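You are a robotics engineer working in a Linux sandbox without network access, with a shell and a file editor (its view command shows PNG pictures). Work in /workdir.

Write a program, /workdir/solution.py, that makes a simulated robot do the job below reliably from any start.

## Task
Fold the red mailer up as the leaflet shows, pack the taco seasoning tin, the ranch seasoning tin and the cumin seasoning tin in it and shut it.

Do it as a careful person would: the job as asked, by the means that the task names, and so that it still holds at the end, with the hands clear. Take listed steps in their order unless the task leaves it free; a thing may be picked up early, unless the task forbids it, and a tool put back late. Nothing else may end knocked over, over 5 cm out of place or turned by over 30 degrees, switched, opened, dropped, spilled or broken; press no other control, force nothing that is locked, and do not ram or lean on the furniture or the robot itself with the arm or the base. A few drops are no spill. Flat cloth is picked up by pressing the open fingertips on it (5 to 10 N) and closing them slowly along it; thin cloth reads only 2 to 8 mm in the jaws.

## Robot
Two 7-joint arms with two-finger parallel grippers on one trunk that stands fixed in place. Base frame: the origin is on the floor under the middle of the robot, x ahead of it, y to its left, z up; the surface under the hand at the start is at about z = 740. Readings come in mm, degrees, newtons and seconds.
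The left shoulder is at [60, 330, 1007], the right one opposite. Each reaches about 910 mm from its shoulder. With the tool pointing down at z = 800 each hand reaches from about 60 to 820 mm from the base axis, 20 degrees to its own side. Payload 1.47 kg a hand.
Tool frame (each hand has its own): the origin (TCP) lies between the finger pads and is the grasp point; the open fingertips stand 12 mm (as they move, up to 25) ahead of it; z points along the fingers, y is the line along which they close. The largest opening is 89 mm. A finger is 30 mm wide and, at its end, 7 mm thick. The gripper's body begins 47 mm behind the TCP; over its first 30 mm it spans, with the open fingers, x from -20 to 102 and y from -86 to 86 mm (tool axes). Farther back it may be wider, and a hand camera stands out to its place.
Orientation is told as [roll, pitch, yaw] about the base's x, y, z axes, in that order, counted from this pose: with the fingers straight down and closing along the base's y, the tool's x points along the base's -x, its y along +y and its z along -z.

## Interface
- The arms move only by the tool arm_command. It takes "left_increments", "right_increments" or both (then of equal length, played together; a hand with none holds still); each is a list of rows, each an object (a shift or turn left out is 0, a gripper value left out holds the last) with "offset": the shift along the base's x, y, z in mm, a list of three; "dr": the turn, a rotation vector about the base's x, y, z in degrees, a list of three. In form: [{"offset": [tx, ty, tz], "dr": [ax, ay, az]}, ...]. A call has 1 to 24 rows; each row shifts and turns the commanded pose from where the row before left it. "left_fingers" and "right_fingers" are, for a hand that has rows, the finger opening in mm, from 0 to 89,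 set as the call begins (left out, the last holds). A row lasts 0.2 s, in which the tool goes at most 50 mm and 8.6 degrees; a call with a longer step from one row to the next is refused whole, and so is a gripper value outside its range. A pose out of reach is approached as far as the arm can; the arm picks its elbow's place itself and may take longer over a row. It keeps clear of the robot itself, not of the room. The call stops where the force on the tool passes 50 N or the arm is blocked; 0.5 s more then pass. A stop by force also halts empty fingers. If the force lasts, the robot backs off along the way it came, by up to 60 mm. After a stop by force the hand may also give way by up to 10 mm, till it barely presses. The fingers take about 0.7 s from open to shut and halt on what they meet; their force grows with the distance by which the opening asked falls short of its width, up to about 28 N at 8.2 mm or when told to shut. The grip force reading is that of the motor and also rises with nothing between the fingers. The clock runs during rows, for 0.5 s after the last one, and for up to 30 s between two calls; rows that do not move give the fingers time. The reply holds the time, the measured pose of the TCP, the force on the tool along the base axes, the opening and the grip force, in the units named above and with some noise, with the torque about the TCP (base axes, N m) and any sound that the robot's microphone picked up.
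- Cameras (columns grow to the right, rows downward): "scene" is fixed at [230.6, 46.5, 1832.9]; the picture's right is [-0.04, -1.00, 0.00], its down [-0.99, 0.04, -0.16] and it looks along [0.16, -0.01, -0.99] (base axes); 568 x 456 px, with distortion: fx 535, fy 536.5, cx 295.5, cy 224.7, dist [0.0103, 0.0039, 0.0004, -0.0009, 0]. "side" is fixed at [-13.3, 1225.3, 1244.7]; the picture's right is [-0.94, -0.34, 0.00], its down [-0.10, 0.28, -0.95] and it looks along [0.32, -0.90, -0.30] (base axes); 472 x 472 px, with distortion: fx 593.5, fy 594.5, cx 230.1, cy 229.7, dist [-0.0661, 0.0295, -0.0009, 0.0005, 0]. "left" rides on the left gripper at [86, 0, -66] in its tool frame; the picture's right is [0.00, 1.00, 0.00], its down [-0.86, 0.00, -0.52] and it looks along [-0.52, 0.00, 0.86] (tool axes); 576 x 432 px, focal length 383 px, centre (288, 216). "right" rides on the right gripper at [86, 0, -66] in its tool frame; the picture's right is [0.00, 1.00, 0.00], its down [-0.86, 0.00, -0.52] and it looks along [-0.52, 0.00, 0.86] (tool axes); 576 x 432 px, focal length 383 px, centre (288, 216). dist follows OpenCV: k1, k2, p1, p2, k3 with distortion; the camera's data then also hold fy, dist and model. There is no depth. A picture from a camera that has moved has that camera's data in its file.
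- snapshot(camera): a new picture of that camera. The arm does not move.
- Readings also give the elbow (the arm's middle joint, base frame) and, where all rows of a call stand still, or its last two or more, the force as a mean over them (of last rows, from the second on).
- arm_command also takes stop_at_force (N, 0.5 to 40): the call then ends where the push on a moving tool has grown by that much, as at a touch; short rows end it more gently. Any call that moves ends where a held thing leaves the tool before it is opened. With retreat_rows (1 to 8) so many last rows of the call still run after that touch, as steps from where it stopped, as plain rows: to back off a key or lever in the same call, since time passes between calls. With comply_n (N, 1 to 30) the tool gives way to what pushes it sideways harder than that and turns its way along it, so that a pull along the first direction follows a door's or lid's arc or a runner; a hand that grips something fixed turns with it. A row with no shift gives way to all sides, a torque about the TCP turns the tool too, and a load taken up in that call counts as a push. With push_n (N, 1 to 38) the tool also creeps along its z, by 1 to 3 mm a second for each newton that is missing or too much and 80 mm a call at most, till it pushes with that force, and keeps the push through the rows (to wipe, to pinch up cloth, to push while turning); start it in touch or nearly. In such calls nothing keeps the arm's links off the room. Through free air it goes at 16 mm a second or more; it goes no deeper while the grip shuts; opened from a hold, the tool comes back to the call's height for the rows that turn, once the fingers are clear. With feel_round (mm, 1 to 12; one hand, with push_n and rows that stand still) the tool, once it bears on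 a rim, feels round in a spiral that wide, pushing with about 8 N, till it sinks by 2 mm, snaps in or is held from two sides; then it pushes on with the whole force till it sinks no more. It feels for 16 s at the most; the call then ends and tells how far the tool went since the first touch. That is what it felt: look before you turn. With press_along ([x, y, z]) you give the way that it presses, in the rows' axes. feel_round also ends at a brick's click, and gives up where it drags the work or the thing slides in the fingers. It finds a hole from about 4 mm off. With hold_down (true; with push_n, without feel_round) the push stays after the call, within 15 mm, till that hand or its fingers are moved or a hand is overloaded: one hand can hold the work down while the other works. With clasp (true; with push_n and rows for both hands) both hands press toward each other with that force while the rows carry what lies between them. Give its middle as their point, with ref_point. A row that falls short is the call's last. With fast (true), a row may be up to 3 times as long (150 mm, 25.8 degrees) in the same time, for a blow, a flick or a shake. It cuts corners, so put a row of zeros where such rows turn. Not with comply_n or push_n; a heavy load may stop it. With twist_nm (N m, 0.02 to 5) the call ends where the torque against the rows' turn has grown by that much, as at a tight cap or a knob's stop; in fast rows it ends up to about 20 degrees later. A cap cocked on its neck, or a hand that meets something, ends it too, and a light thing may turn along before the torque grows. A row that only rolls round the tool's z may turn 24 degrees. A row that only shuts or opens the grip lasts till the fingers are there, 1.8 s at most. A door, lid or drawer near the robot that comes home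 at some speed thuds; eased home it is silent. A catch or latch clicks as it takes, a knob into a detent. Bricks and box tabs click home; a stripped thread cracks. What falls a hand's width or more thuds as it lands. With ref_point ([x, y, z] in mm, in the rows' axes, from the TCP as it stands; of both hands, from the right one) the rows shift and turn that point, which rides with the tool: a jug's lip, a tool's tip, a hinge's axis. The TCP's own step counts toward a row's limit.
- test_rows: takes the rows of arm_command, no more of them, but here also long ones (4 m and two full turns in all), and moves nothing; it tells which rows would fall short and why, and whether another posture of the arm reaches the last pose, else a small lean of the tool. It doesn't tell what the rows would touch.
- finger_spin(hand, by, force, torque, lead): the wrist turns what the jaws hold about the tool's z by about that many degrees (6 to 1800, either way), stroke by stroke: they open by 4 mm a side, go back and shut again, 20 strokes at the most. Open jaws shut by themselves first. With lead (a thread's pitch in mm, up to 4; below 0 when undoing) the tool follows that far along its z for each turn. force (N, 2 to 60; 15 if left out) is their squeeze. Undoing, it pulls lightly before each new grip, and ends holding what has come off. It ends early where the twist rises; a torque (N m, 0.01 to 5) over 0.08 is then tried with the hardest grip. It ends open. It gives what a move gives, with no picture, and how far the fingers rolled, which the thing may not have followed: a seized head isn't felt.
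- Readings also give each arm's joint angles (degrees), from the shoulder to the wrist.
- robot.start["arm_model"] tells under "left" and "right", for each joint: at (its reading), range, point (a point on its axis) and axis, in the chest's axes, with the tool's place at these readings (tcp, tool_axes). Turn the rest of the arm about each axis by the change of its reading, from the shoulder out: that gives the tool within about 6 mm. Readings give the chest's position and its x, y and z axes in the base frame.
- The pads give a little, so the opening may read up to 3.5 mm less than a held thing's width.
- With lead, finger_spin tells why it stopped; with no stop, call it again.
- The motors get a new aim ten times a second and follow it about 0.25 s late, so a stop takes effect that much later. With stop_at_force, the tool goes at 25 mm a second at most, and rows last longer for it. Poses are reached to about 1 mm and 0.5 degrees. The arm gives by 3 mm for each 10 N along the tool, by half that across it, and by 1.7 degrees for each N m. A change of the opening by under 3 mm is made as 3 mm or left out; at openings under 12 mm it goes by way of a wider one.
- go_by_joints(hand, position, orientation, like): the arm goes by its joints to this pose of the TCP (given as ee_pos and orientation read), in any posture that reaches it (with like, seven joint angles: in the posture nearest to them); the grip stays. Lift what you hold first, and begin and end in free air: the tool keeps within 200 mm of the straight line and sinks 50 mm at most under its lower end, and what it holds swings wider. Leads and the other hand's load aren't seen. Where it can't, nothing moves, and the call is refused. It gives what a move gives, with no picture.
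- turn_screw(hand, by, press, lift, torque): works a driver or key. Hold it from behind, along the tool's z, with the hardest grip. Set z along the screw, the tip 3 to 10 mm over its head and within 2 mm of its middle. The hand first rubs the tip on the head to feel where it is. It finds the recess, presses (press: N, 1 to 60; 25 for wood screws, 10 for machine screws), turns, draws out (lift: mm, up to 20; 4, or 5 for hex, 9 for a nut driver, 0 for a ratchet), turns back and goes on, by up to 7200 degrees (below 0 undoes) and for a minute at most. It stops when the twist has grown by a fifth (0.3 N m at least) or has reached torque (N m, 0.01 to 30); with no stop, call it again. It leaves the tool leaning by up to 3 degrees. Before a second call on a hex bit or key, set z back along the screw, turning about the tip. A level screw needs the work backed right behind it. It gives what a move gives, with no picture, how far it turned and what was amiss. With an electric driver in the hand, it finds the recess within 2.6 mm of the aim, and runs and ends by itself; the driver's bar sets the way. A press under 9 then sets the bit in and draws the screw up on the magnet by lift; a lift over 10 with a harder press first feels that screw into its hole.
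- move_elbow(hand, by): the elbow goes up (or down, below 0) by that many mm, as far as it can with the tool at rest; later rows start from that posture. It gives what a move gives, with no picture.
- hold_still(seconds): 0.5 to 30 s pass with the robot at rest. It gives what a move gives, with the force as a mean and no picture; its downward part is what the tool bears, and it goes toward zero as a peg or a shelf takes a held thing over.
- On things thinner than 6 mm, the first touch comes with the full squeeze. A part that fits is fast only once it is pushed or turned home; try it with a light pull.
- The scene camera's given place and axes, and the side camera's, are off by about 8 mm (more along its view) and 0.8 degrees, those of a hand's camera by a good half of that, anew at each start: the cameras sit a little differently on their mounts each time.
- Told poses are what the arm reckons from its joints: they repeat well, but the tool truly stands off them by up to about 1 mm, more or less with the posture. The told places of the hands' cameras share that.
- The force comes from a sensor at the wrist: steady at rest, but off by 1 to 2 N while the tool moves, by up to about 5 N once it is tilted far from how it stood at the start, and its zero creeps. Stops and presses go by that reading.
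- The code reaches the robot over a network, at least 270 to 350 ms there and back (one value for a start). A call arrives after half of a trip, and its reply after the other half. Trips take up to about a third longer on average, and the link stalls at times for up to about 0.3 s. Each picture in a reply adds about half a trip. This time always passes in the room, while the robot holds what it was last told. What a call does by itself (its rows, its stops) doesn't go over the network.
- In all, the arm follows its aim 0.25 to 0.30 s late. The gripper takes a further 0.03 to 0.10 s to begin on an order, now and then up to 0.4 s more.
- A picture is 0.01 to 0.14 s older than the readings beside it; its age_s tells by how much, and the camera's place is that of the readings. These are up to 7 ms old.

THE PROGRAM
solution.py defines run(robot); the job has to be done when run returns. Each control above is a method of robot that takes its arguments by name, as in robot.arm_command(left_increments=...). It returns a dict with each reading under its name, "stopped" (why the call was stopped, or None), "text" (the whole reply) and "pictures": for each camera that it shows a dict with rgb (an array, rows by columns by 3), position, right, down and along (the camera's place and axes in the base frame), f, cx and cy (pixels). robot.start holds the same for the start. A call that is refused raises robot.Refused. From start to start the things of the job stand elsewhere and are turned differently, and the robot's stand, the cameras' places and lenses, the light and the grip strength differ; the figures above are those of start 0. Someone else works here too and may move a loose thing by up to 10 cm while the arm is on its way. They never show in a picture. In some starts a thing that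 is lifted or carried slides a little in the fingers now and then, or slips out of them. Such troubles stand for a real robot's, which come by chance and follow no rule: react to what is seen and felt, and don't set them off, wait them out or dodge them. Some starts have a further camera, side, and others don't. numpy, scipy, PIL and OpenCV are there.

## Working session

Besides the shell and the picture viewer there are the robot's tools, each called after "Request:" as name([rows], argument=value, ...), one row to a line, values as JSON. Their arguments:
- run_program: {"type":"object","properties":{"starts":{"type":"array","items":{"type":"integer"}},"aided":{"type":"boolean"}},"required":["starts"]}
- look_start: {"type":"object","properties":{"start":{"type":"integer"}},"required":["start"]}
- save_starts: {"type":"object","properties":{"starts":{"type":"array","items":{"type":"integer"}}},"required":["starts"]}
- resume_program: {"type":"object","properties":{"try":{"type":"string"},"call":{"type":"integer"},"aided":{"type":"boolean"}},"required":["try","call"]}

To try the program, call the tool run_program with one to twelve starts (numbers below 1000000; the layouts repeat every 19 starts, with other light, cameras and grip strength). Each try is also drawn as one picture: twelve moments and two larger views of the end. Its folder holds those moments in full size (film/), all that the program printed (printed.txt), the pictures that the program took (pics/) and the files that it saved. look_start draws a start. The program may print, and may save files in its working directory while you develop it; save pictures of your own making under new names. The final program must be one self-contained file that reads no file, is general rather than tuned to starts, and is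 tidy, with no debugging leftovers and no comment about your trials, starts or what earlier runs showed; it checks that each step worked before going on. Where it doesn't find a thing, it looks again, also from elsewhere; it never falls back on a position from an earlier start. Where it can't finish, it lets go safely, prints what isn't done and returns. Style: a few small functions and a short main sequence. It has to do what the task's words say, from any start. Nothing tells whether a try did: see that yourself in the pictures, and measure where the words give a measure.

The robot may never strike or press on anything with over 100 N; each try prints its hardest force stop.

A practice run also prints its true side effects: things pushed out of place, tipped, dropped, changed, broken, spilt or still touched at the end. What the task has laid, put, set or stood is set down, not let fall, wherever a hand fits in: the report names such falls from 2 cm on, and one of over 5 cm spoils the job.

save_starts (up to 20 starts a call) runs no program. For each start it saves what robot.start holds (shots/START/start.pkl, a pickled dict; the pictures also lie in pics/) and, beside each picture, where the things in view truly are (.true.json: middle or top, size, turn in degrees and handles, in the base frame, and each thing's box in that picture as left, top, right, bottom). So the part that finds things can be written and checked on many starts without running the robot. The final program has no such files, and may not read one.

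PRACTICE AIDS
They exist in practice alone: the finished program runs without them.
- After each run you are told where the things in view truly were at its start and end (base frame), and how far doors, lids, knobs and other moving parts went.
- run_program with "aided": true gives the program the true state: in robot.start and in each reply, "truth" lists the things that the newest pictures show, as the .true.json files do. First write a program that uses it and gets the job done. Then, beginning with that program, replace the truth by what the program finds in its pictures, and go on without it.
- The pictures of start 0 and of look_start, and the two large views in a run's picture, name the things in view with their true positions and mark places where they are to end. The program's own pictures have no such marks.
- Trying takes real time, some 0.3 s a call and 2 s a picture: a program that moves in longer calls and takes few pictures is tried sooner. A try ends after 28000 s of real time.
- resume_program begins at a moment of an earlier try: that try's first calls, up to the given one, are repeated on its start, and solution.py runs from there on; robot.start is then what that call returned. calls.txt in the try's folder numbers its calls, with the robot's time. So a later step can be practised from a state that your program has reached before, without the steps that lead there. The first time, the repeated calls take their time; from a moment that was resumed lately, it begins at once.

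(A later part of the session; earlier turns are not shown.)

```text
truly, at the end (base frame, mm): red mailer middle [389.0, -6.0, 741.0], turned -86.0 degrees; taco seasoning tin middle [414.0, 32.0, 760.0], turned -39.0 degrees; red mailer inside top [393.0, -6.0, 743.0], turned -86.0 degrees; ranch seasoning tin middle [420.0, -41.0, 760.0], turned 168.0 degrees; cumin seasoning tin middle [361.0, -7.0, 760.0], turned -163.0 degrees; red mailer right wall top middle [396.0, -106.0, 805.0], turned to 82.0 degrees (shut 90.0, open 0.0); red mailer left wall top middle [383.0, 94.0, 805.0], turned to 82.2 degrees (shut 90.0, open 0.0); red mailer right outer wall middle [396.0, -109.0, 773.0], turned to 89.6 degrees (shut 90.0, open 0.0); red mailer right front ear middle [361.0, -108.0, 772.0], turned to 89.5 degrees (shut 90.0, open 0.0); red mailer right inner wall middle [395.0, -102.0, 774.0], turned to 97.3 degrees (shut 90.0, open 0.0); red mailer right lid wing middle [396.0, -97.0, 779.0], turned to 91.5 degrees (shut 90.0, open 0.0); red mailer right back ear middle [429.0, -104.0, 771.0], turned to 89.6 degrees (shut 90.0, open 0.0); red mailer left outer wall middle [383.0, 98.0, 773.0], turned to 89.6 degrees (shut 90.0, open 0.0); red mailer left inner wall middle [383.0, 90.0, 774.0], turned to 97.1 degrees (shut 90.0, open 0.0); red mailer left back ear middle [416.0, 96.0, 771.0], turned to 89.6 degrees (shut 90.0, open 0.0); red mailer left lid wing middle [384.0, 85.0, 779.0], turned to 91.5 degrees (shut 90.0, open 0.0)
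truly, parts that move: red mailer right front ear turns from 90 (shut) to 0 (open) degrees: -0 at the start, -0 to 169.3 on the way, 89.5 at the end; red mailer left inner wall turns from 90 (shut) to 0 (open) degrees: 0 at the start, 0 to 106.6 on the way, 97.1 at the end; red mailer left wall top turns from 90 (shut) to 0 (open) degrees: 0 at the start, -0.2 to 98.2 on the way, 82.2 at the end; red mailer right outer wall turns from 90 (shut) to 0 (open) degrees: 0 at the start, -0.2 to 91.1 on the way, 89.6 at the end; red mailer left back ear turns from 90 (shut) to 0 (open) degrees: 0 at the start, -6.8 to 160.2 on the way, 89.6 at the end; red mailer left outer wall turns from 90 (shut) to 0 (open) degrees: 0 at the start, -0.2 to 91 on the way, 89.6 at the end; red mailer right wall top turns from 90 (shut) to 0 (open) degrees: 0 at the start, 0 to 98.2 on the way, 82 at the end; red mailer right inner wall turns from 90 (shut) to 0 (open) degrees: 0 at the start, -0.1 to 108.8 on the way, 97.3 at the end
64.4,193.6)F(-2.3,-1.6,0.4) B=91 Lbe=90 Lfe=90 Li=97 Lw=170 Lo=90 Lt=82 Lid=-5 Rw=92 Rt=81 T=3 box(1,-5)/-0
357   look (384.5,-5.1,273.4) by (-0.2,-3.0,0.1) len (1206,1145) left wing=96/91.6 err(-0.9,-0.5,0.4)
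357 695s == fold_wing True L(-220.0,-17.3,149.8)F(0.0,0.0,0.0) R(20.0,68.0,193.6)F(-0.5,-0.2,0.0) B=91 Lbe=90 Lfe=90 Li=97 Lw=92 Lo=90 Lt=82 Lid=-5 Rw=92 Rt=81 T=3
   TEXT 359 left hand out of reach, approached as far as the arm can: row 1
361 706s press L(-95.7,-25.3,68.2)F(0.2,-1.0,14.8) B=91 F=90 Lbe=90 Lfe=90 Li=97 Lw=92 Lo=90 Lt=82 Lid=-4 Rw=92 T=3
362 710s tuck R(18.5,140.1,157.4)F(-0.7,1.7,8.5) L(-96.0,-24.9,68.2)F(-0.1,0.4,14.4) B=87 F=90 Lbe=90 Lfe=90 Li=97 Lw=92 Lo=90 Lt=82 Lid=-40 Rw=92 T=103
367   look (385.9,-5.4,273.2) by (0.7,1.0,-0.2) len (892,620) lid=-20/-18.1 tuck=51/53.1 err(-0.6,-0.1,0.2)
367 714s == fold_tuck True R(19.1,63.5,237.7)F(0.0,0.0,0.0) L(-96.3,-26.6,68.1)F(-1.0,0.3,14.6) B=90 F=90 Lbe=90 Lfe=90 Li=97 Lw=92 Lo=90 Lt=82 Lid=-18 Rw=92 T=53
371 730s lid R(24.4,-8.5,106.3)F(1.2,-1.5,4.3) L(-96.3,-26.6,68.1)F(-0.8,0.3,14.2) F=90 Lbe=90 Lfe=90 Li=97 Lw=92 Lo=90 Lt=82 Lid=43 Rw=92 Rt=82 T=107
372 733s lid R(24.6,-17.2,79.6)F(2.2,-0.9,5.7) L(-96.4,-26.6,68.1)F(-0.8,0.3,14.3) F=90 Lbe=90 Lfe=90 Li=97 Lw=93 Lo=90 Lt=82 Lid=64 Rw=92 Rt=82 T=109
   TEXT 374 stopped in row 7 (right hand): the held thing left the tool; the commanded pose is now the measured one
375 739s taken R(25.3,-18.0,75.4)F(1.1,-0.2,-1.3) L(-56.4,-24.5,100.6)F(0.5,-0.5,0.5) F=89 Lfe=90 Li=97 Lw=92 Lo=90 Lt=82 Lid=72 Ri=97 Rw=92 Rt=82 T=102 box(1,3)/1
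376 743s clear R(200.3,-19.9,169.7)F(0.0,0.0,0.0) L(-56.7,-24.3,100.6)F(-0.1,-0.1,0.5) B=91 F=89 Lbe=90 Lfe=90 Li=97 Lw=92 Lo=90 Lt=82 Lid=72 Rt=82 T=102 box(1,3)/1
377 745s down R(200.0,-19.8,169.8)F(0.2,-0.0,0.1) L(-56.7,-25.1,76.0)F(0.2,-0.9,1.3) B=91 F=89 Lbe=90 Lfe=90 Li=97 Lw=92 Lo=90 Lt=82 Lid=85 Rt=82 T=94 box(1,3)/1
379 749s press L(-57.7,-25.6,65.0)F(-0.3,-1.1,13.3) B=91 F=89 Lbe=90 Lfe=90 Li=97 Lw=92 Lo=90 Lt=82 Lid=91 Rt=82 T=88 box(1,3)/1
385   look (388.8,-5.9,273.7) by (0.8,2.9,0.5) len (1167,824,1167) lid=89/None tuck=90/None err(-0.2,-0.2,-0.3)
385 760s == shut_lid True R(198.9,-24.4,169.7)F(0.3,-0.3,0.2) L(-221.0,-20.1,170.1)F(0.0,0.0,0.0) Lfe=90 Li=97 Lw=92 Lo=90 Lt=82 Rbe=90 Rfe=90 Ri=97 Rw=92 Ro=90 Rt=82
The mailer is folded, packed and shut.
392 770s end L(-335.5,12.8,260.3)F(-0.1,0.2,-0.3) R(323.0,-30.4,259.0)F(0.0,0.0,0.0) Lbe=90 Li=97 Lw=92 Lo=90 Lt=82 Rbe=90 Rfe=90 Ri=97 Rw=92 Ro=90 Rt=82

start 10: the program ran to its end; ended at 773 s after 393 calls; force stops 0; side effects: none; picture: runs/050_start10/film.png
truly, at the start (base frame, mm): red mailer middle [393.0, -57.0, 741.0], turned -108.0 degrees; taco seasoning tin middle [600.0, 96.0, 757.0], turned 176.0 degrees; red mailer inside top [397.0, -58.0, 743.0], turned -108.0 degrees; ranch seasoning tin middle [631.0, 195.0, 757.0], turned -41.0 degrees; cumin seasoning tin middle [492.0, -385.0, 757.0], turned -4.0 degrees; red mailer left inner wall middle [455.0, 138.0, 741.0], turned to 0.0 degrees (shut 90.0, open 0.0); red mailer left wall top middle [445.0, 105.0, 741.0], turned to 0.0 degrees (shut 90.0, open 0.0); red mailer left outer wall middle [434.0, 72.0, 741.0], turned to 0.0 degrees (shut 90.0, open 0.0); red mailer left front ear middle [345.0, 92.0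, 741.0], turned to -0.0 degrees (shut 90.0, open 0.0); red mailer right back ear middle [442.0, -206.0, 741.0], turned to 0.0 degrees (shut 90.0, open 0.0); red mailer right wall top middle [342.0, -219.0, 741.0], turned to 0.0 degrees (shut 90.0, open 0.0); red mailer right inner wall middle [332.0, -251.0, 741.0], turned to 0.0 degrees (shut 90.0, open 0.0); red mailer right outer wall middle [353.0, -185.0, 741.0], turned to 0.0 degrees (shut 90.0, open 0.0); red mailer left back ear middle [519.0, 37.0, 741.0], turned to 0.0 degrees (shut 90.0, open 0.0); red mailer right lid wing middle [535.0, -223.0, 741.0], turned to 0.0 degrees (shut 90.0, open 0.0); red mailer back wall middle [482.0, -85.0, 741.0], turned to -0.0 degrees (shut 90.0, open 0.0)
truly, at the end (base frame, mm): red mailer middle [441.0, -3.0, 741.0], turned -91.0 degrees; taco seasoning tin middle [470.0, 33.0, 760.0], turned 147.0 degrees; red mailer inside top [445.0, -3.0, 743.0], turned -91.0 degrees; ranch seasoning tin middle [468.0, -40.0, 760.0], turned -80.0 degrees; cumin seasoning tin middle [415.0, -1.0, 760.0], turned 55.0 degrees; red mailer right wall top middle [440.0, -103.0, 805.0], turned to 82.4 degrees (shut 90.0, open 0.0); red mailer left wall top middle [442.0, 97.0, 805.0], turned to 83.1 degrees (shut 90.0, open 0.0); red mailer right front ear middle [406.0, -103.0, 772.0], turned to 89.5 degrees (shut 90.0, open 0.0); red mailer right outer wall middle [440.0, -106.0, 773.0], turned to 89.6 degrees (shut 90.0, open 0.0); red mailer right inner wall middle [440.0, -99.0, 774.0], turned to 96.9 degrees (shut 90.0, open 0.0); red mailer right lid wing middle [440.0, -94.0, 779.0], turned to 91.2 degrees (shut 90.0, open 0.0); red mailer left front ear middle [407.0, 98.0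, 772.0], turned to 89.5 degrees (shut 90.0, open 0.0); red mailer right back ear middle [473.0, -103.0, 771.0], turned to 89.6 degrees (shut 90.0, open 0.0); red mailer left outer wall middle [442.0, 101.0, 773.0], turned to 89.6 degrees (shut 90.0, open 0.0); red mailer left inner wall middle [442.0, 94.0, 774.0], turned to 96.2 degrees (shut 90.0, open 0.0); red mailer left lid wing middle [442.0, 89.0, 779.0], turned to 91.6 degrees (shut 90.0, open 0.0)
truly, parts that move: red mailer left inner wall turns from 90 (shut) to 0 (open) degrees: 0 at the start, 0 to 108.4 on the way, 96.2 at the end; red mailer left wall top turns from 90 (shut) to 0 (open) degrees: 0 at the start, -0.2 to 98.2 on the way, 83.1 at the end; red mailer left outer wall turns from 90 (shut) to 0 (open) degrees: 0 at the start, -0.4 to 90.9 on the way, 89.6 at the end; red mailer left front ear turns from 90 (shut) to 0 (open) degrees: -0 at the start, -0 to 158.2 on the way, 89.5 at the end; red mailer right back ear turns from 90 (shut) to 0 (open) degrees: 0 at the start, -5.9 to 160.4 on the way, 89.6 at the end; red mailer right wall top turns from 90 (shut) to 0 (open) degrees: 0 at the start, 0 to 98.2 on the way, 82.4 at the end; red mailer right inner wall turns from 90 (shut) to 0 (open) degrees: 0 at the start, 0 to 109.4 on the way, 96.9 at the end; red mailer right outer wall turns from 90 (shut) to 0 (open) degrees: 0 at the start, -0.1 to 91 on the way, 89.6 at the end
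=90 Rt=82 T=2
355 696s wing pinched 9.9 L(-61.4,58.5,139.4)F(1.5,0.5,-0.4) R(18.5,63.6,194.0)F(-2.1,-1.1,0.2) B=91 Lbe=90 Lfe=90 Li=96 Lw=171 Lo=90 Lt=83 Lid=-5 Rw=91 Rt=82 T=4 box(1,-4)/0
359   look (435.7,-2.2,269.1) by (-0.1,-3.0,0.5) len (931,833) left wing=96/91.6 err(-0.8,-0.4,0.1)
359 699s == fold_wing True L(-220.0,-14.8,149.5)F(0.0,0.0,0.0) R(19.9,66.7,194.2)F(-0.0,0.1,0.0) B=91 Lbe=90 Lfe=90 Li=96 Lw=92 Lo=90 Lt=83 Lid=-4 Rw=91 Rt=82 T=3
362 708s press L(-96.2,-26.1,68.0)F(1.5,-1.0,13.2) B=91 F=90 Lbe=90 Lfe=90 Li=96 Lw=92 Lo=90 Lt=83 Lid=-4 Rw=91 T=3
363 712s tuck R(19.0,140.3,156.2)F(0.4,0.5,5.9) L(-96.6,-25.9,68.0)F(1.4,-0.4,12.5) B=86 F=90 Lbe=90 Lfe=90 Li=96 Lw=92 Lo=90 Lt=83 Lid=-40 Rw=91 T=104
368   look (437.2,-3.0,268.5) by (1.4,1.3,-0.6) len (892,648) lid=-21/-17.8 tuck=52/53.3 err(-0.0,1.2,-0.5)
368 716s == fold_tuck True R(18.7,64.1,237.9)F(0.0,0.0,0.0) L(-97.3,-28.5,68.1)F(-0.1,-0.9,13.7) B=90 F=90 Lbe=90 Lfe=90 Li=96 Lw=92 Lo=90 Lt=83 Lid=-18 Rw=91 T=53
372 732s lid R(24.8,-8.2,105.5)F(-0.5,-0.4,4.7) L(-97.5,-28.3,68.1)F(-0.1,-0.6,13.5) F=90 Lbe=90 Lfe=90 Li=96 Lw=92 Lo=90 Lt=83 Lid=42 Rw=91 Rt=82 T=110
373 734s lid R(24.4,-17.4,79.2)F(0.9,-0.2,4.9) L(-97.5,-28.3,68.1)F(-0.3,-0.5,13.5) F=90 Lbe=90 Lfe=90 Li=96 Lw=92 Lo=90 Lt=83 Lid=64 Rw=91 Rt=82 T=111
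   TEXT 375 stopped in row 7 (right hand): the held thing left the tool; the commanded pose is now the measured one
376 740s taken R(25.0,-18.5,75.0)F(1.0,-0.6,-1.8) L(-57.2,-24.9,100.8)F(0.7,0.4,1.4) F=90 Lfe=90 Li=96 Lw=92 Lo=90 Lt=83 Lid=72 Ri=97 Rw=91 Rt=82 T=102 box(0,3)/0
377 744s clear R(199.6,-20.2,170.0)F(0.0,0.0,0.0) L(-57.1,-24.9,100.5)F(0.1,0.2,0.6) B=91 F=90 Lbe=90 Lfe=90 Li=96 Lw=92 Lo=90 Lt=83 Lid=72 Rt=82 T=102 box(0,4)/0
378 747s down R(199.4,-20.2,170.0)F(0.1,-0.1,0.0) L(-57.0,-25.8,75.2)F(0.0,-0.5,1.2) B=91 F=89 Lbe=90 Lfe=90 Li=96 Lw=92 Lo=90 Lt=83 Lid=85 Rt=82 T=94 box(0,4)/0
380 750s press L(-57.5,-25.6,64.9)F(1.3,-1.5,12.6) B=91 F=89 Lbe=90 Lfe=90 Li=96 Lw=92 Lo=90 Lt=83 Lid=91 Rt=82 T=88 box(0,4)/0
386   look (440.6,-3.7,269.7) by (0.8,3.1,1.2) len (1139,802,1140) lid=88/None tuck=90/None err(0.7,-0.4,0.7)
386 762s == shut_lid True R(198.1,-27.4,170.0)F(0.4,-0.3,0.0) L(-221.4,-17.8,169.9)F(0.0,0.0,0.0) Lfe=90 Li=96 Lw=92 Lo=90 Lt=83 Rbe=90 Rfe=90 Ri=97 Rw=91 Ro=90 Rt=82
The mailer is folded, packed and shut.
393 771s end L(-332.1,-62.5,259.1)F(-0.1,-0.4,0.2) R(326.1,-59.0,259.6)F(0.0,0.0,0.0) Lfe=90 Li=96 Lw=92 Lo=90 Lt=83 Rbe=90 Rfe=90 Ri=97 Rw=91 Ro=90 Rt=82

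start 11: the program ran to its end; ended at 776 s after 391 calls; force stops 0; side effects: none; picture: runs/050_start11/film.png
truly, at the start (base frame, mm): red mailer middle [448.0, 17.0, 741.0], turned -97.0 degrees; taco seasoning tin middle [744.0, 251.0, 757.0], turned -36.0 degrees; red mailer inside top [452.0, 16.0, 743.0], turned -97.0 degrees; ranch seasoning tin middle [614.0, 229.0, 757.0], turned -119.0 degrees; cumin seasoning tin middle [521.0, -308.0, 757.0], turned 75.0 degrees; red mailer right wall top middle [427.0, -152.0, 741.0], turned to 0.0 degrees (shut 90.0, open 0.0); red mailer right inner wall middle [423.0, -186.0, 741.0], turned to 0.0 degrees (shut 90.0, open 0.0); red mailer right outer wall middle [431.0, -117.0, 741.0], turned to 0.0 degrees (shut 90.0, open 0.0); red mailer right back ear middle [523.0, -121.0, 741.0], turned to 0.0 degrees (shut 90.0, open 0.0); red mailer right front ear middle [341.0, -99.0, 741.0], turned to -0.0 degrees (shut 90.0, open 0.0); red mailer right lid wing middle [618.0, -120.0, 741.0], turned to 0.0 degrees (shut 90.0, open 0.0); red mailer back wall middle [540.0, 6.0, 741.0], turned to -0.0 degrees (shut 90.0, open 0.0); red mailer front wall middle [355.0, 28.0, 741.0], turned to 0.0 degrees (shut 90.0, open 0.0); red mailer lid middle [631.0, -5.0, 741.0], turned to -0.0 degrees (shut 90.0, open 0.0); red mailer left outer wall middle [464.0, 151.0, 741.0], turned to 0.0 degrees (shut 90.0, open 0.0); red mailer left back ear middle [554.0, 132.0, 741.0], turned to 0.0 degrees (shut 90.0, open 0.0)
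truly, at the end (base frame, mm): red mailer middle [445.0, 1.0, 741.0], turned -88.0 degrees; taco seasoning tin middle [470.0, 37.0, 760.0], turned -77.0 degrees; red mailer inside top [449.0, 1.0, 743.0], turned -88.0 degrees; ranch seasoning tin middle [474.0, -35.0, 760.0], turned -157.0 degrees; cumin seasoning tin middle [420.0, -1.0, 760.0], turned 126.0 degrees; red mailer right wall top middle [449.0, -99.0, 805.0], turned to 82.3 degrees (shut 90.0, open 0.0); red mailer left wall top middle [441.0, 101.0, 805.0], turned to 81.7 degrees (shut 90.0, open 0.0); red mailer right front ear middle [415.0, -101.0, 772.0], turned to 89.5 degrees (shut 90.0, open 0.0); red mailer right outer wall middle [449.0, -103.0, 773.0], turned to 89.6 degrees (shut 90.0, open 0.0); red mailer right inner wall middle [449.0, -96.0, 774.0], turned to 97.0 degrees (shut 90.0, open 0.0); red mailer right lid wing middle [449.0, -91.0, 779.0], turned to 90.6 degrees (shut 90.0, open 0.0); red mailer left front ear middle [406.0, 99.0, 772.0], turned to 89.5 degrees (shut 90.0, open 0.0); red mailer left outer wall middle [440.0, 104.0, 773.0], turned to 89.6 degrees (shut 90.0, open 0.0); red mailer left inner wall middle [441.0, 97.0, 774.0], turned to 97.5 degrees (shut 90.0, open 0.0); red mailer left lid wing middle [441.0, 92.0, 779.0], turned to 91.3 degrees (shut 90.0, open 0.0); red mailer right back ear middle [483.0, -98.0, 771.0], turned to 89.6 degrees (shut 90.0, open 0.0)
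truly, parts that move: red mailer right wall top turns from 90 (shut) to 0 (open) degrees: 0 at the start, 0 to 98.1 on the way, 82.3 at the end; red mailer right inner wall turns from 90 (shut) to 0 (open) degrees: 0 at the start, 0 to 108 on the way, 97 at the end; red mailer right outer wall turns from 90 (shut) to 0 (open) degrees: 0 at the start, -0.1 to 91.1 on the way, 89.6 at the end; red mailer right back ear turns from 90 (shut) to 0 (open) degrees: 0 at the start, -6.8 to 161.3 on the way, 89.6 at the end; red mailer right front ear turns from 90 (shut) to 0 (open) degrees: -0 at the start, -0 to 171.1 on the way, 89.5 at the end; red mailer right lid wing turns from 90 (shut) to 0 (open) degrees: 0 at the start, -1.4 to 167.6 on the way, 90.6 at the end; red mailer back wall turns from 90 (shut) to 0 (open) degrees: -0 at the start, -0 to 139.2 on the way, 91.1 at the end; red mailer front wall turns from 90 (shut) to 0 (open) degrees: 0 at the start, 0 to 118.4 on the way, 89.3 at the end
1 Lbe=90 Lfe=90 Li=98 Lw=169 Lo=90 Lt=82 Lid=-4 Rw=91 Rt=82 T=3 box(0,-4)/-0
356   look (441.7,1.1,272.0) by (0.2,-1.8,0.8) len (1088,1051) left wing=80/91.4 BADANGLE err(-0.1,1.7,1.0)
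356 701s == fold_wing True L(-221.2,-14.1,149.4)F(0.0,0.0,0.0) R(20.7,64.2,194.6)F(-0.5,-0.2,1.4) B=91 Lbe=90 Lfe=90 Li=98 Lw=91 Lo=90 Lt=82 Lid=-4 Rw=91 Rt=82 T=3 box(0,-2)/-1
359 710s press L(-95.3,-25.0,67.9)F(-0.7,-0.8,15.0) B=91 F=90 Lbe=90 Lfe=90 Li=98 Lw=91 Lo=90 Lt=82 Lid=-4 Rw=91 T=3 box(0,-2)/-1
360 714s tuck R(19.3,140.0,156.0)F(1.2,0.3,5.0) L(-95.3,-24.8,67.9)F(-0.5,-0.4,14.7) B=87 F=90 Lbe=90 Lfe=90 Li=98 Lw=91 Lo=90 Lt=82 Lid=-41 Rw=91 T=104
365   look (442.1,1.3,271.4) by (-0.2,0.2,-0.6) len (985,802) lid=-16/-18.4 tuck=50/53.6 err(-0.3,0.1,-0.6)
365 718s == fold_tuck True R(19.3,64.5,237.4)F(0.0,0.0,0.0) L(-94.9,-26.2,67.9)F(-0.6,-0.4,14.4) B=90 F=90 Lbe=90 Lfe=90 Li=98 Lw=91 Lo=90 Lt=82 Lid=-18 Rw=91 T=54
369 734s lid R(24.3,-7.6,106.5)F(0.0,0.3,4.7) L(-95.1,-26.2,67.9)F(-0.6,-0.2,14.6) F=90 Lbe=90 Lfe=90 Li=98 Lw=93 Lo=90 Lt=82 Lid=42 Rw=91 Rt=82 T=110
370 736s lid R(24.6,-17.1,79.5)F(0.3,-0.2,5.1) L(-95.1,-26.2,67.9)F(-0.7,-0.1,14.4) F=90 Lbe=90 Lfe=90 Li=98 Lw=97 Lo=90 Lt=82 Lid=64 Rw=91 Rt=82 T=110
   TEXT 372 stopped in row 7 (right hand): the held thing left the tool; the commanded pose is now the measured one
373 742s taken R(25.4,-18.0,75.2)F(0.5,-0.7,-1.0) L(-56.7,-24.3,101.1)F(-0.8,1.6,1.8) F=90 Lfe=90 Li=98 Lw=91 Lo=90 Lt=82 Lid=71 Ri=97 Rw=91 Rt=82 T=103 box(1,3)/1
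374 746s clear R(200.4,-19.9,170.3)F(0.0,0.0,0.0) L(-56.3,-25.1,100.7)F(-0.2,-0.1,1.3) B=91 F=89 Lbe=90 Lfe=90 Li=98 Lw=91 Lo=90 Lt=82 Lid=71 Rt=82 T=102 box(1,3)/1
375 748s down R(200.1,-19.9,170.2)F(0.0,0.0,-0.2) L(-56.5,-24.7,76.1)F(0.5,1.2,1.9) B=91 F=89 Lbe=90 Lfe=90 Li=98 Lw=91 Lo=90 Lt=82 Lid=85 Rt=82 T=95 box(1,3)/1
377 752s press L(-57.5,-26.4,64.6)F(1.0,-0.0,10.5) B=91 F=89 Lbe=90 Lfe=90 Li=98 Lw=91 Lo=90 Lt=82 Lid=91 Rt=82 T=88 box(1,3)/1
383   look (444.3,0.4,272.6) by (1.3,2.1,1.2) len (1182,853,1182) lid=87/None tuck=90/None err(0.6,-0.8,0.6)
383 763s == shut_lid True R(198.4,-26.0,170.1)F(0.2,0.1,-0.3) L(-221.7,-17.3,170.2)F(0.0,0.0,0.0) Lfe=90 Li=98 Lw=91 Lo=90 Lt=82 Rbe=90 Rfe=90 Ri=97 Rw=91 Ro=90 Rt=82
The mailer is folded, packed and shut.
   TEXT 388 right hand out of reach, approached as far as the arm can: row 1
391 775s end L(-331.7,-48.9,259.5)F(-0.2,0.0,0.2) R(327.2,-79.7,259.4)F(0.0,0.0,0.0) Lfe=90 Li=98 Lw=91 Lo=90 Lt=82 Rbe=90 Rfe=90 Ri=97 Rw=91 Ro=90 Rt=82

start 12: the program ran to its end; ended at 846 s after 448 calls; force stops 0; side effects: none; picture: runs/050_start12/film.png
truly, at the start (base frame, mm): red mailer middle [446.0, -113.0, 741.0], turned 19.0 degrees; taco seasoning tin middle [594.0, 209.0, 757.0], turned 141.0 degrees; red mailer inside top [445.0, -109.0, 743.0], turned 19.0 degrees; ranch seasoning tin middle [573.0, 353.0, 757.0], turned -64.0 degrees; cumin seasoning tin middle [591.0, -260.0, 757.0], turned 72.0 degrees; red mailer front wall middle [477.0, -201.0, 741.0], turned to 0.0 degrees (shut 90.0, open 0.0); red mailer right front ear middle [597.0, -157.0, 741.0], turned to -0.0 degrees (shut 90.0, open 0.0); red mailer left front ear middle [357.0, -242.0, 741.0], turned to -0.0 degrees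 (shut 90.0, open 0.0); red mailer right outer wall middle [574.0, -68.0, 741.0], turned to 0.0 degrees (shut 90.0, open 0.0); red mailer right wall top middle [607.0, -57.0, 741.0], turned to 0.0 degrees (shut 90.0, open 0.0); red mailer left outer wall middle [319.0, -158.0, 741.0], turned to 0.0 degrees (shut 90.0, open 0.0); red mailer back wall middle [415.0, -25.0, 741.0], turned to -0.0 degrees (shut 90.0, open 0.0); red mailer right inner wall middle [639.0, -45.0, 741.0], turned to 0.0 degrees (shut 90.0, open 0.0); red mailer left wall top middle [286.0, -170.0, 741.0], turned to 0.0 degrees (shut 90.0, open 0.0); red mailer right back ear middle [536.0, 16.0, 741.0], turned to 0.0 degrees (shut 90.0, open 0.0); red mailer tuck flap middle [356.0, 144.0, 741.0], turned to -0.0 degrees (shut 90.0, open 0.0)
truly, at the end (base frame, mm): red mailer middle [396.0, -6.0, 741.0], turned -86.0 degrees; taco seasoning tin middle [420.0, 31.0, 760.0], turned 106.0 degrees; red mailer inside top [400.0, -6.0, 743.0], turned -86.0 degrees; ranch seasoning tin middle [423.0, -40.0, 760.0], turned -115.0 degrees; cumin seasoning tin middle [366.0, -8.0, 760.0], turned 120.0 degrees; red mailer right wall top middle [404.0, -106.0, 805.0], turned to 82.6 degrees (shut 90.0, open 0.0); red mailer left wall top middle [388.0, 94.0, 805.0], turned to 81.8 degrees (shut 90.0, open 0.0); red mailer right outer wall middle [404.0, -110.0, 773.0], turned to 89.6 degrees (shut 90.0, open 0.0); red mailer right front ear middle [369.0, -109.0, 772.0], turned to 89.5 degrees (shut 90.0, open 0.0); red mailer right inner wall middle [403.0, -102.0, 774.0], turned to 96.7 degrees (shut 90.0, open 0.0); red mailer right lid wing middle [403.0, -98.0, 779.0], turned to 90.5 degrees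 (shut 90.0, open 0.0); red mailer right back ear middle [437.0, -104.0, 771.0], turned to 89.6 degrees (shut 90.0, open 0.0); red mailer left outer wall middle [388.0, 97.0, 773.0], turned to 89.6 degrees (shut 90.0, open 0.0); red mailer left inner wall middle [389.0, 90.0, 774.0], turned to 97.5 degrees (shut 90.0, open 0.0); red mailer left lid wing middle [389.0, 85.0, 779.0], turned to 90.1 degrees (shut 90.0, open 0.0); red mailer left back ear middle [422.0, 96.0, 771.0], turned to 89.6 degrees (shut 90.0, open 0.0)
truly, parts that move: red mailer front wall turns from 90 (shut) to 0 (open) degrees: 0 at the start, -0.3 to 117.1 on the way, 89.4 at the end; red mailer right front ear turns from 90 (shut) to 0 (open) degrees: -0 at the start, -0 to 169 on the way, 89.5 at the end; red mailer left front ear turns from 90 (shut) to 0 (open) degrees: -0 at the start, -0 to 160.3 on the way, 89.5 at the end; red mailer right outer wall turns from 90 (shut) to 0 (open) degrees: 0 at the start, -0.1 to 91.2 on the way, 89.6 at the end; red mailer right wall top turns from 90 (shut) to 0 (open) degrees: 0 at the start, 0 to 98 on the way, 82.6 at the end; red mailer left outer wall turns from 90 (shut) to 0 (open) degrees: 0 at the start, -0.2 to 92.3 on the way, 89.6 at the end; red mailer back wall turns from 90 (shut) to 0 (open) degrees: -0 at the start, -0 to 138.9 on the way, 90.9 at the end; red mailer right inner wall turns from 90 (shut) to 0 (open) degrees: 0 at the start, 0 to 108.1 on the way, 96.7 at the end
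-0.4,1.5) B=91 Lbe=90 Lfe=90 Li=98 Lw=166 Lo=90 Lt=82 Lid=-4 Rw=91 Rt=82 T=3 box(1,-2)/-0
413   look (389.4,-4.9,-86.5) by (0.1,-1.8,0.4) len (1029,958) left wing=82/90.2 BADANGLE err(-1.1,-0.5,0.5)
413 770s == fold_wing True L(-220.7,-16.1,149.8)F(0.0,0.0,0.0) R(20.2,65.9,194.1)F(0.1,-0.6,-0.2) B=91 Lbe=90 Lfe=90 Li=98 Lw=90 Lo=90 Lt=82 Lid=-4 Rw=91 Rt=82 T=3
   TEXT 415 left hand out of reach, approached as far as the arm can: row 1
417 781s press L(-95.8,-24.1,68.3)F(-0.4,-1.9,16.1) B=91 F=90 Lbe=90 Lfe=90 Li=98 Lw=90 Lo=90 Lt=82 Lid=-4 Rw=91 T=3
418 784s tuck R(18.7,140.4,157.3)F(1.2,0.0,4.9) L(-95.9,-23.7,68.3)F(-0.4,-1.0,15.7) B=87 F=90 Lbe=90 Lfe=90 Li=98 Lw=90 Lo=90 Lt=82 Lid=-40 Rw=91 T=103 box(1,2)/1
423   look (391.6,-6.1,-87.3) by (1.4,1.6,-0.7) len (941,707) lid=-14/-18.1 tuck=54/53.0 err(0.1,0.6,-0.3)
423 788s == fold_tuck True R(17.8,62.7,238.6)F(0.0,0.0,0.0) L(-96.8,-27.0,68.3)F(-0.4,-0.8,15.7) B=90 F=90 Lbe=90 Lfe=90 Li=98 Lw=90 Lo=90 Lt=82 Lid=-18 Rw=91 T=53
427 804s lid R(24.9,-8.2,105.8)F(-0.2,0.0,3.8) L(-96.8,-26.9,68.1)F(-0.5,-0.5,15.2) F=90 Lbe=90 Lfe=90 Li=98 Lw=91 Lo=90 Lt=82 Lid=42 Rw=91 Rt=82 T=111
428 807s lid R(25.2,-16.5,78.1)F(0.1,0.3,3.4) L(-96.8,-26.9,68.1)F(-0.4,-0.6,15.3) F=90 Lbe=90 Lfe=90 Li=98 Lw=92 Lo=90 Lt=82 Lid=64 Rw=91 Rt=82 T=114
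   TEXT 430 stopped in row 8 (right hand): the held thing left the tool; the commanded pose is now the measured one
431 813s taken R(24.5,-18.2,75.4)F(-0.2,-0.2,-1.8) L(-56.6,-24.9,100.5)F(-0.7,1.1,1.2) F=90 Lfe=90 Li=98 Lw=90 Lo=90 Lt=82 Lid=72 Ri=97 Rw=91 Rt=82 T=102 box(0,4)/1
432 817s clear R(199.6,-21.0,170.4)F(0.0,0.0,0.0) L(-56.8,-24.7,100.7)F(-0.4,0.1,0.9) B=91 F=90 Lbe=90 Lfe=90 Li=98 Lw=90 Lo=90 Lt=82 Lid=72 Rt=82 T=102 box(0,4)/1
433 819s down R(199.7,-21.0,170.4)F(-0.1,0.0,0.1) L(-56.4,-25.0,75.2)F(0.2,-0.6,1.6) B=91 F=90 Lbe=90 Lfe=90 Li=98 Lw=90 Lo=90 Lt=82 Lid=86 Rt=82 T=94 box(0,4)/1
435 822s press L(-57.3,-25.1,65.4)F(-0.5,-1.7,14.0) B=91 F=89 Lbe=90 Lfe=90 Li=98 Lw=90 Lo=90 Lt=82 Lid=91 Rt=82 T=88 box(0,4)/1
441   look (394.7,-5.7,-86.1) by (-0.2,3.0,1.1) len (1140,801,1140) lid=87/None tuck=90/None err(-0.4,-1.3,-0.1)
441 834s == shut_lid True R(199.5,-27.6,170.3)F(0.1,0.1,0.0) L(-220.2,-18.3,169.9)F(0.0,0.0,0.0) Lfe=90 Li=98 Lw=90 Lo=90 Lt=82 Rbe=90 Rfe=90 Ri=97 Rw=90 Ro=90 Rt=83
The mailer is folded, packed and shut.
448 844s end L(-335.5,7.9,259.7)F(0.1,-0.0,0.1) R(322.8,-36.1,259.3)F(0.0,0.0,0.0) Lbe=90 Li=98 Lw=90 Lo=90 Lt=82 Rbe=90 Rfe=90 Ri=97 Rw=90 Ro=90 Rt=83

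start 14: the program ran to its end; ended at 618 s after 292 calls; force stops 2, the hardest at 54 N; side effects: none; picture: runs/050_start14/film.png
truly, at the start (base frame, mm): red mailer middle [385.0, 10.0, 741.0], turned -88.0 degrees; taco seasoning tin middle [709.0, 197.0, 757.0], turned -174.0 degrees; red mailer inside top [389.0, 11.0, 743.0], turned -88.0 degrees; ranch seasoning tin middle [582.0, 234.0, 757.0], turned 3.0 degrees; cumin seasoning tin middle [635.0, -228.0, 757.0], turned 145.0 degrees; red mailer left inner wall middle [377.0, 214.0, 741.0], turned to 0.0 degrees (shut 90.0, open 0.0); red mailer left wall top middle [378.0, 180.0, 741.0], turned to 0.0 degrees (shut 90.0, open 0.0); red mailer left back ear middle [472.0, 141.0, 741.0], turned to 0.0 degrees (shut 90.0, open 0.0); red mailer left outer wall middle [380.0, 145.0, 741.0], turned to 0.0 degrees (shut 90.0, open 0.0); red mailer right wall top middle [392.0, -159.0, 741.0], turned to 0.0 degrees (shut 90.0, open 0.0); red mailer left lid wing middle [566.0, 133.0, 741.0], turned to 0.0 degrees (shut 90.0, open 0.0); red mailer right outer wall middle [391.0, -124.0, 741.0], turned to 0.0 degrees (shut 90.0, open 0.0); red mailer right back ear middle [482.0, -113.0, 741.0], turned to 0.0 degrees (shut 90.0, open 0.0); red mailer right inner wall middle [394.0, -194.0, 741.0], turned to 0.0 degrees (shut 90.0, open 0.0); red mailer left front ear middle [288.0, 134.0, 741.0], turned to -0.0 degrees (shut 90.0, open 0.0); red mailer right front ear middle [299.0, -121.0, 741.0], turned to -0.0 degrees (shut 90.0, open 0.0)
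truly, at the end (base frame, mm): red mailer middle [411.0, 49.0, 742.0], turned -110.0 degrees; taco seasoning tin middle [466.0, 430.0, 757.0], turned -150.0 degrees; red mailer inside top [415.0, 48.0, 743.0], turned -110.0 degrees; ranch seasoning tin middle [560.0, 430.0, 757.0], turned 27.0 degrees; cumin seasoning tin middle [635.0, -228.0, 757.0], turned 145.0 degrees; red mailer left front ear middle [391.0, 161.0, 782.0], turned to 92.8 degrees (shut 90.0, open 0.0); red mailer left inner wall middle [480.0, 242.0, 742.0], turned to 0.5 degrees (shut 90.0, open 0.0); red mailer right lid wing middle [485.0, -85.0, 855.0], turned to -65.8 degrees (shut 90.0, open 0.0); red mailer left wall top middle [468.0, 209.0, 742.0], turned to 0.5 degrees (shut 90.0, open 0.0); red mailer left lid wing middle [551.0, 116.0, 857.0], turned to -41.7 degrees (shut 90.0, open 0.0); red mailer left outer wall middle [456.0, 177.0, 742.0], turned to -0.0 degrees (shut 90.0, open 0.0); red mailer left back ear middle [490.0, 137.0, 778.0], turned to 71.7 degrees (shut 90.0, open 0.0); red mailer right inner wall middle [342.0, -143.0, 742.0], turned to 0.4 degrees (shut 90.0, open 0.0); red mailer tuck flap middle [521.0, 10.0, 945.0], turned to 1.2 degrees (shut 90.0, open 0.0); red mailer right wall top middle [354.0, -110.0, 742.0], turned to 0.2 degrees (shut 90.0, open 0.0); red mailer front wall middle [336.0, 76.0, 767.0], turned to 54.8 degrees (shut 90.0, open 0.0)
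truly, parts that move: red mailer left inner wall turns from 90 (shut) to 0 (open) degrees: 0 at the start, -0.5 to 1.3 on the way, 0.5 at the end; red mailer left wall top turns from 90 (shut) to 0 (open) degrees: 0 at the start, -0.8 to 1.4 on the way, 0.5 at the end; red mailer left back ear turns from 90 (shut) to 0 (open) degrees: 0 at the start, -8.2 to 124.2 on the way, 71.7 at the end; red mailer left outer wall turns from 90 (shut) to 0 (open) degrees: 0 at the start, -5.6 to 4.5 on the way, -0 at the end; red mailer right wall top turns from 90 (shut) to 0 (open) degrees: 0 at the start, 0 to 1 on the way, 0.2 at the end; red mailer left lid wing turns from 90 (shut) to 0 (open) degrees: 0 at the start, -75.6 to 0.1 on the way, -41.7 at the end; red mailer right outer wall turns from 90 (shut) to 0 (open) degrees: 0 at the start, -1.6 to 7.5 on the way, -0.4 at the end; red mailer right back ear turns from 90 (shut) to 0 (open) degrees: 0 at the start, -8.2 to 163.6 on the way, 90.6 at the end
-1.5,0.5) R(73.1,-69.7,26.2)F(-3.4,1.0,0.5) B=70 F=83 Lbe=85 Lfe=93 Lw=-41 Lo=-1 Rbe=93 Rfe=95 Ro=2 box(7,-12)/4 tilt6
256 546s pulled 3.1 L(-96.3,-0.3,10.5)F(2.9,-8.1,14.5) R(73.1,-69.4,25.9)F(-4.7,3.3,-2.5) B=88 F=83 Lbe=86 Lfe=93 Lw=-41 Lo=2 Rbe=93 Rfe=95 box(8,-11)/4 tilt7
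257 548s pulled 3.1 L(-96.2,0.2,9.4)F(1.6,-10.5,21.1) R(73.2,-69.2,25.0)F(-5.6,4.5,-4.9) B=88 F=84 Lbe=86 Lfe=93 Lw=-41 Lo=2 Rbe=93 Rfe=95 box(8,-11)/4 tilt6
258 549s settle L(-96.0,-1.0,9.4)F(4.1,0.3,8.3) R(73.5,-70.2,24.5)F(-4.6,2.4,-3.9) B=88 F=84 Lbe=86 Lfe=93 Lw=-41 Lo=1 Rbe=93 Rfe=95 box(9,-12)/4 tilt5
259 550s settle L(-95.8,-1.1,9.1)F(-0.5,-4.6,16.8) R(73.7,-69.9,24.2)F(-4.0,3.9,-4.4) B=88 F=84 Lbe=86 Lfe=93 Lw=-41 Lo=2 Rbe=93 Rfe=95 box(9,-12)/4 tilt5
260 552s settle L(-95.7,-1.4,9.1)F(2.2,0.8,10.5) R(73.8,-70.3,24.1)F(-3.6,3.0,-3.7) B=88 F=84 Lbe=86 Lfe=93 Lw=-41 Lo=2 Rbe=93 Rfe=95 box(9,-12)/4 tilt5
265   look (458.0,7.0,276.0) by (12.0,-5.7,6.6) len (1306) err(1.0,-0.1,-0.0)
265 556s == pull_ears_down True L(-106.5,16.5,6.9)F(1.4,-0.2,7.7) R(199.0,-67.1,114.9)F(0.0,0.0,0.0) B=85 F=62 Lbe=83 Lfe=93 Lw=-41 Rfe=95
268 567s ear R(66.3,42.0,12.3)F(-0.1,0.0,0.6) L(-107.5,15.9,6.3)F(0.6,0.0,6.8) B=86 Lbe=80 Lfe=93 Rbe=157 Rfe=95 box(2,5)/3
271 577s ear R(68.4,-38.1,12.6)F(-0.4,0.1,0.0) L(-107.9,15.8,5.8)F(0.3,0.2,6.3) B=87 F=55 Lbe=86 Lfe=93 Rbe=91 Rfe=138 box(-4,-5)/-2
272 579s == fold_ears True R(151.1,-9.6,30.0)F(0.0,0.0,0.0) L(-107.9,15.8,5.7)F(0.4,-0.0,6.0) Lbe=86 Lfe=93 Rbe=91 Rfe=96 box(-4,-5)/-2
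   TEXT 274 stopped in row 5 (left hand): the force on the tool passed its limit at 50 N (the readings are from after the stop); the commanded pose is now the measured one
stand_walls: stopped in row 5 (left hand): the force on the tool passed its limit at 50 N (the readings are from after the stop); the commanded pose is now the measured one
   TEXT 278 right hand out of reach, approached as far as the arm can: row 1
281   look (456.0,28.4,270.3) by (-7.7,8.2,-5.7) len (64) err(8.3,51.6,19.3) BADPOSE
285   look (454.6,27.4,272.5) by (-6.8,6.7,-3.5) len (59) err(9.7,50.6,21.5) BADPOSE
286 604s == stand_walls False R(342.1,-104.9,260.0)F(0.0,0.0,0.0) L(-106.5,16.5,6.3)F(-0.4,0.0,3.3) B=86 F=55 Lbe=109 Lfe=93 Lw=-42 Lo=4 Rbe=91 Rfe=95 box(-37,-35)/-25 tilt4
The mailer is not folded, packed or shut: stand_walls did not work with the right hand
292 616s end L(-314.4,-35.7,259.4)F(0.0,0.0,0.0) R(342.2,-104.7,260.2)F(-0.4,0.1,-0.3) F=55 Lbe=72 Lfe=93 Lw=-42 Rw=-66 T=1 box(-33,-34)/-26

start 15: the program ran to its end; ended at 835 s after 415 calls; force stops 2, the hardest at 58 N; side effects: none; picture: runs/050_start15/film.png
truly, at the start (base frame, mm): red mailer middle [414.0, -156.0, 741.0], turned -79.0 degrees; taco seasoning tin middle [489.0, 248.0, 757.0], turned -174.0 degrees; red mailer inside top [418.0, -156.0, 743.0], turned -79.0 degrees; ranch seasoning tin middle [602.0, 123.0, 757.0], turned 163.0 degrees; cumin seasoning tin middle [572.0, -413.0, 757.0], turned 174.0 degrees; red mailer right outer wall middle [440.0, -289.0, 741.0], turned to 0.0 degrees (shut 90.0, open 0.0); red mailer right wall top middle [446.0, -323.0, 741.0], turned to 0.0 degrees (shut 90.0, open 0.0); red mailer right inner wall middle [453.0, -357.0, 741.0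], turned to 0.0 degrees (shut 90.0, open 0.0); red mailer right back ear middle [528.0, -264.0, 741.0], turned to 0.0 degrees (shut 90.0, open 0.0); red mailer right front ear middle [348.0, -299.0, 741.0], turned to -0.0 degrees (shut 90.0, open 0.0); red mailer back wall middle [506.0, -139.0, 741.0], turned to -0.0 degrees (shut 90.0, open 0.0); red mailer front wall middle [323.0, -174.0, 741.0], turned to 0.0 degrees (shut 90.0, open 0.0); red mailer left inner wall middle [376.0, 44.0, 741.0], turned to 0.0 degrees (shut 90.0, open 0.0); red mailer right lid wing middle [618.0, -235.0, 741.0], turned to 0.0 degrees (shut 90.0, open 0.0); red mailer left wall top middle [383.0, 11.0, 741.0], turned to 0.0 degrees (shut 90.0, open 0.0); red mailer left back ear middle [481.0, -14.0, 741.0], turned to 0.0 degrees (shut 90.0, open 0.0)
truly, at the end (base frame, mm): red mailer middle [330.0, -10.0, 741.0], turned -92.0 degrees; taco seasoning tin middle [359.0, 27.0, 760.0], turned 144.0 degrees; red mailer inside top [334.0, -10.0, 743.0], turned -92.0 degrees; ranch seasoning tin middle [355.0, -46.0, 760.0], turned 131.0 degrees; cumin seasoning tin middle [301.0, -7.0, 760.0], turned -126.0 degrees; red mailer right wall top middle [327.0, -110.0, 805.0], turned to 83.9 degrees (shut 90.0, open 0.0); red mailer right back ear middle [361.0, -111.0, 771.0], turned to 89.6 degrees (shut 90.0, open 0.0); red mailer right outer wall middle [327.0, -114.0, 773.0], turned to 89.6 degrees (shut 90.0, open 0.0); red mailer left wall top middle [334.0, 90.0, 805.0], turned to 81.7 degrees (shut 90.0, open 0.0); red mailer right lid wing middle [328.0, -102.0, 779.0], turned to 90.2 degrees (shut 90.0, open 0.0); red mailer right inner wall middle [327.0, -107.0, 774.0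], turned to 95.4 degrees (shut 90.0, open 0.0); red mailer right front ear middle [293.0, -109.0, 772.0], turned to 89.5 degrees (shut 90.0, open 0.0); red mailer left outer wall middle [334.0, 93.0, 773.0], turned to 89.6 degrees (shut 90.0, open 0.0); red mailer left back ear middle [367.0, 89.0, 771.0], turned to 89.6 degrees (shut 90.0, open 0.0); red mailer left lid wing middle [334.0, 82.0, 779.0], turned to 89.1 degrees (shut 90.0, open 0.0); red mailer left inner wall middle [334.0, 86.0, 774.0], turned to 97.6 degrees (shut 90.0, open 0.0)
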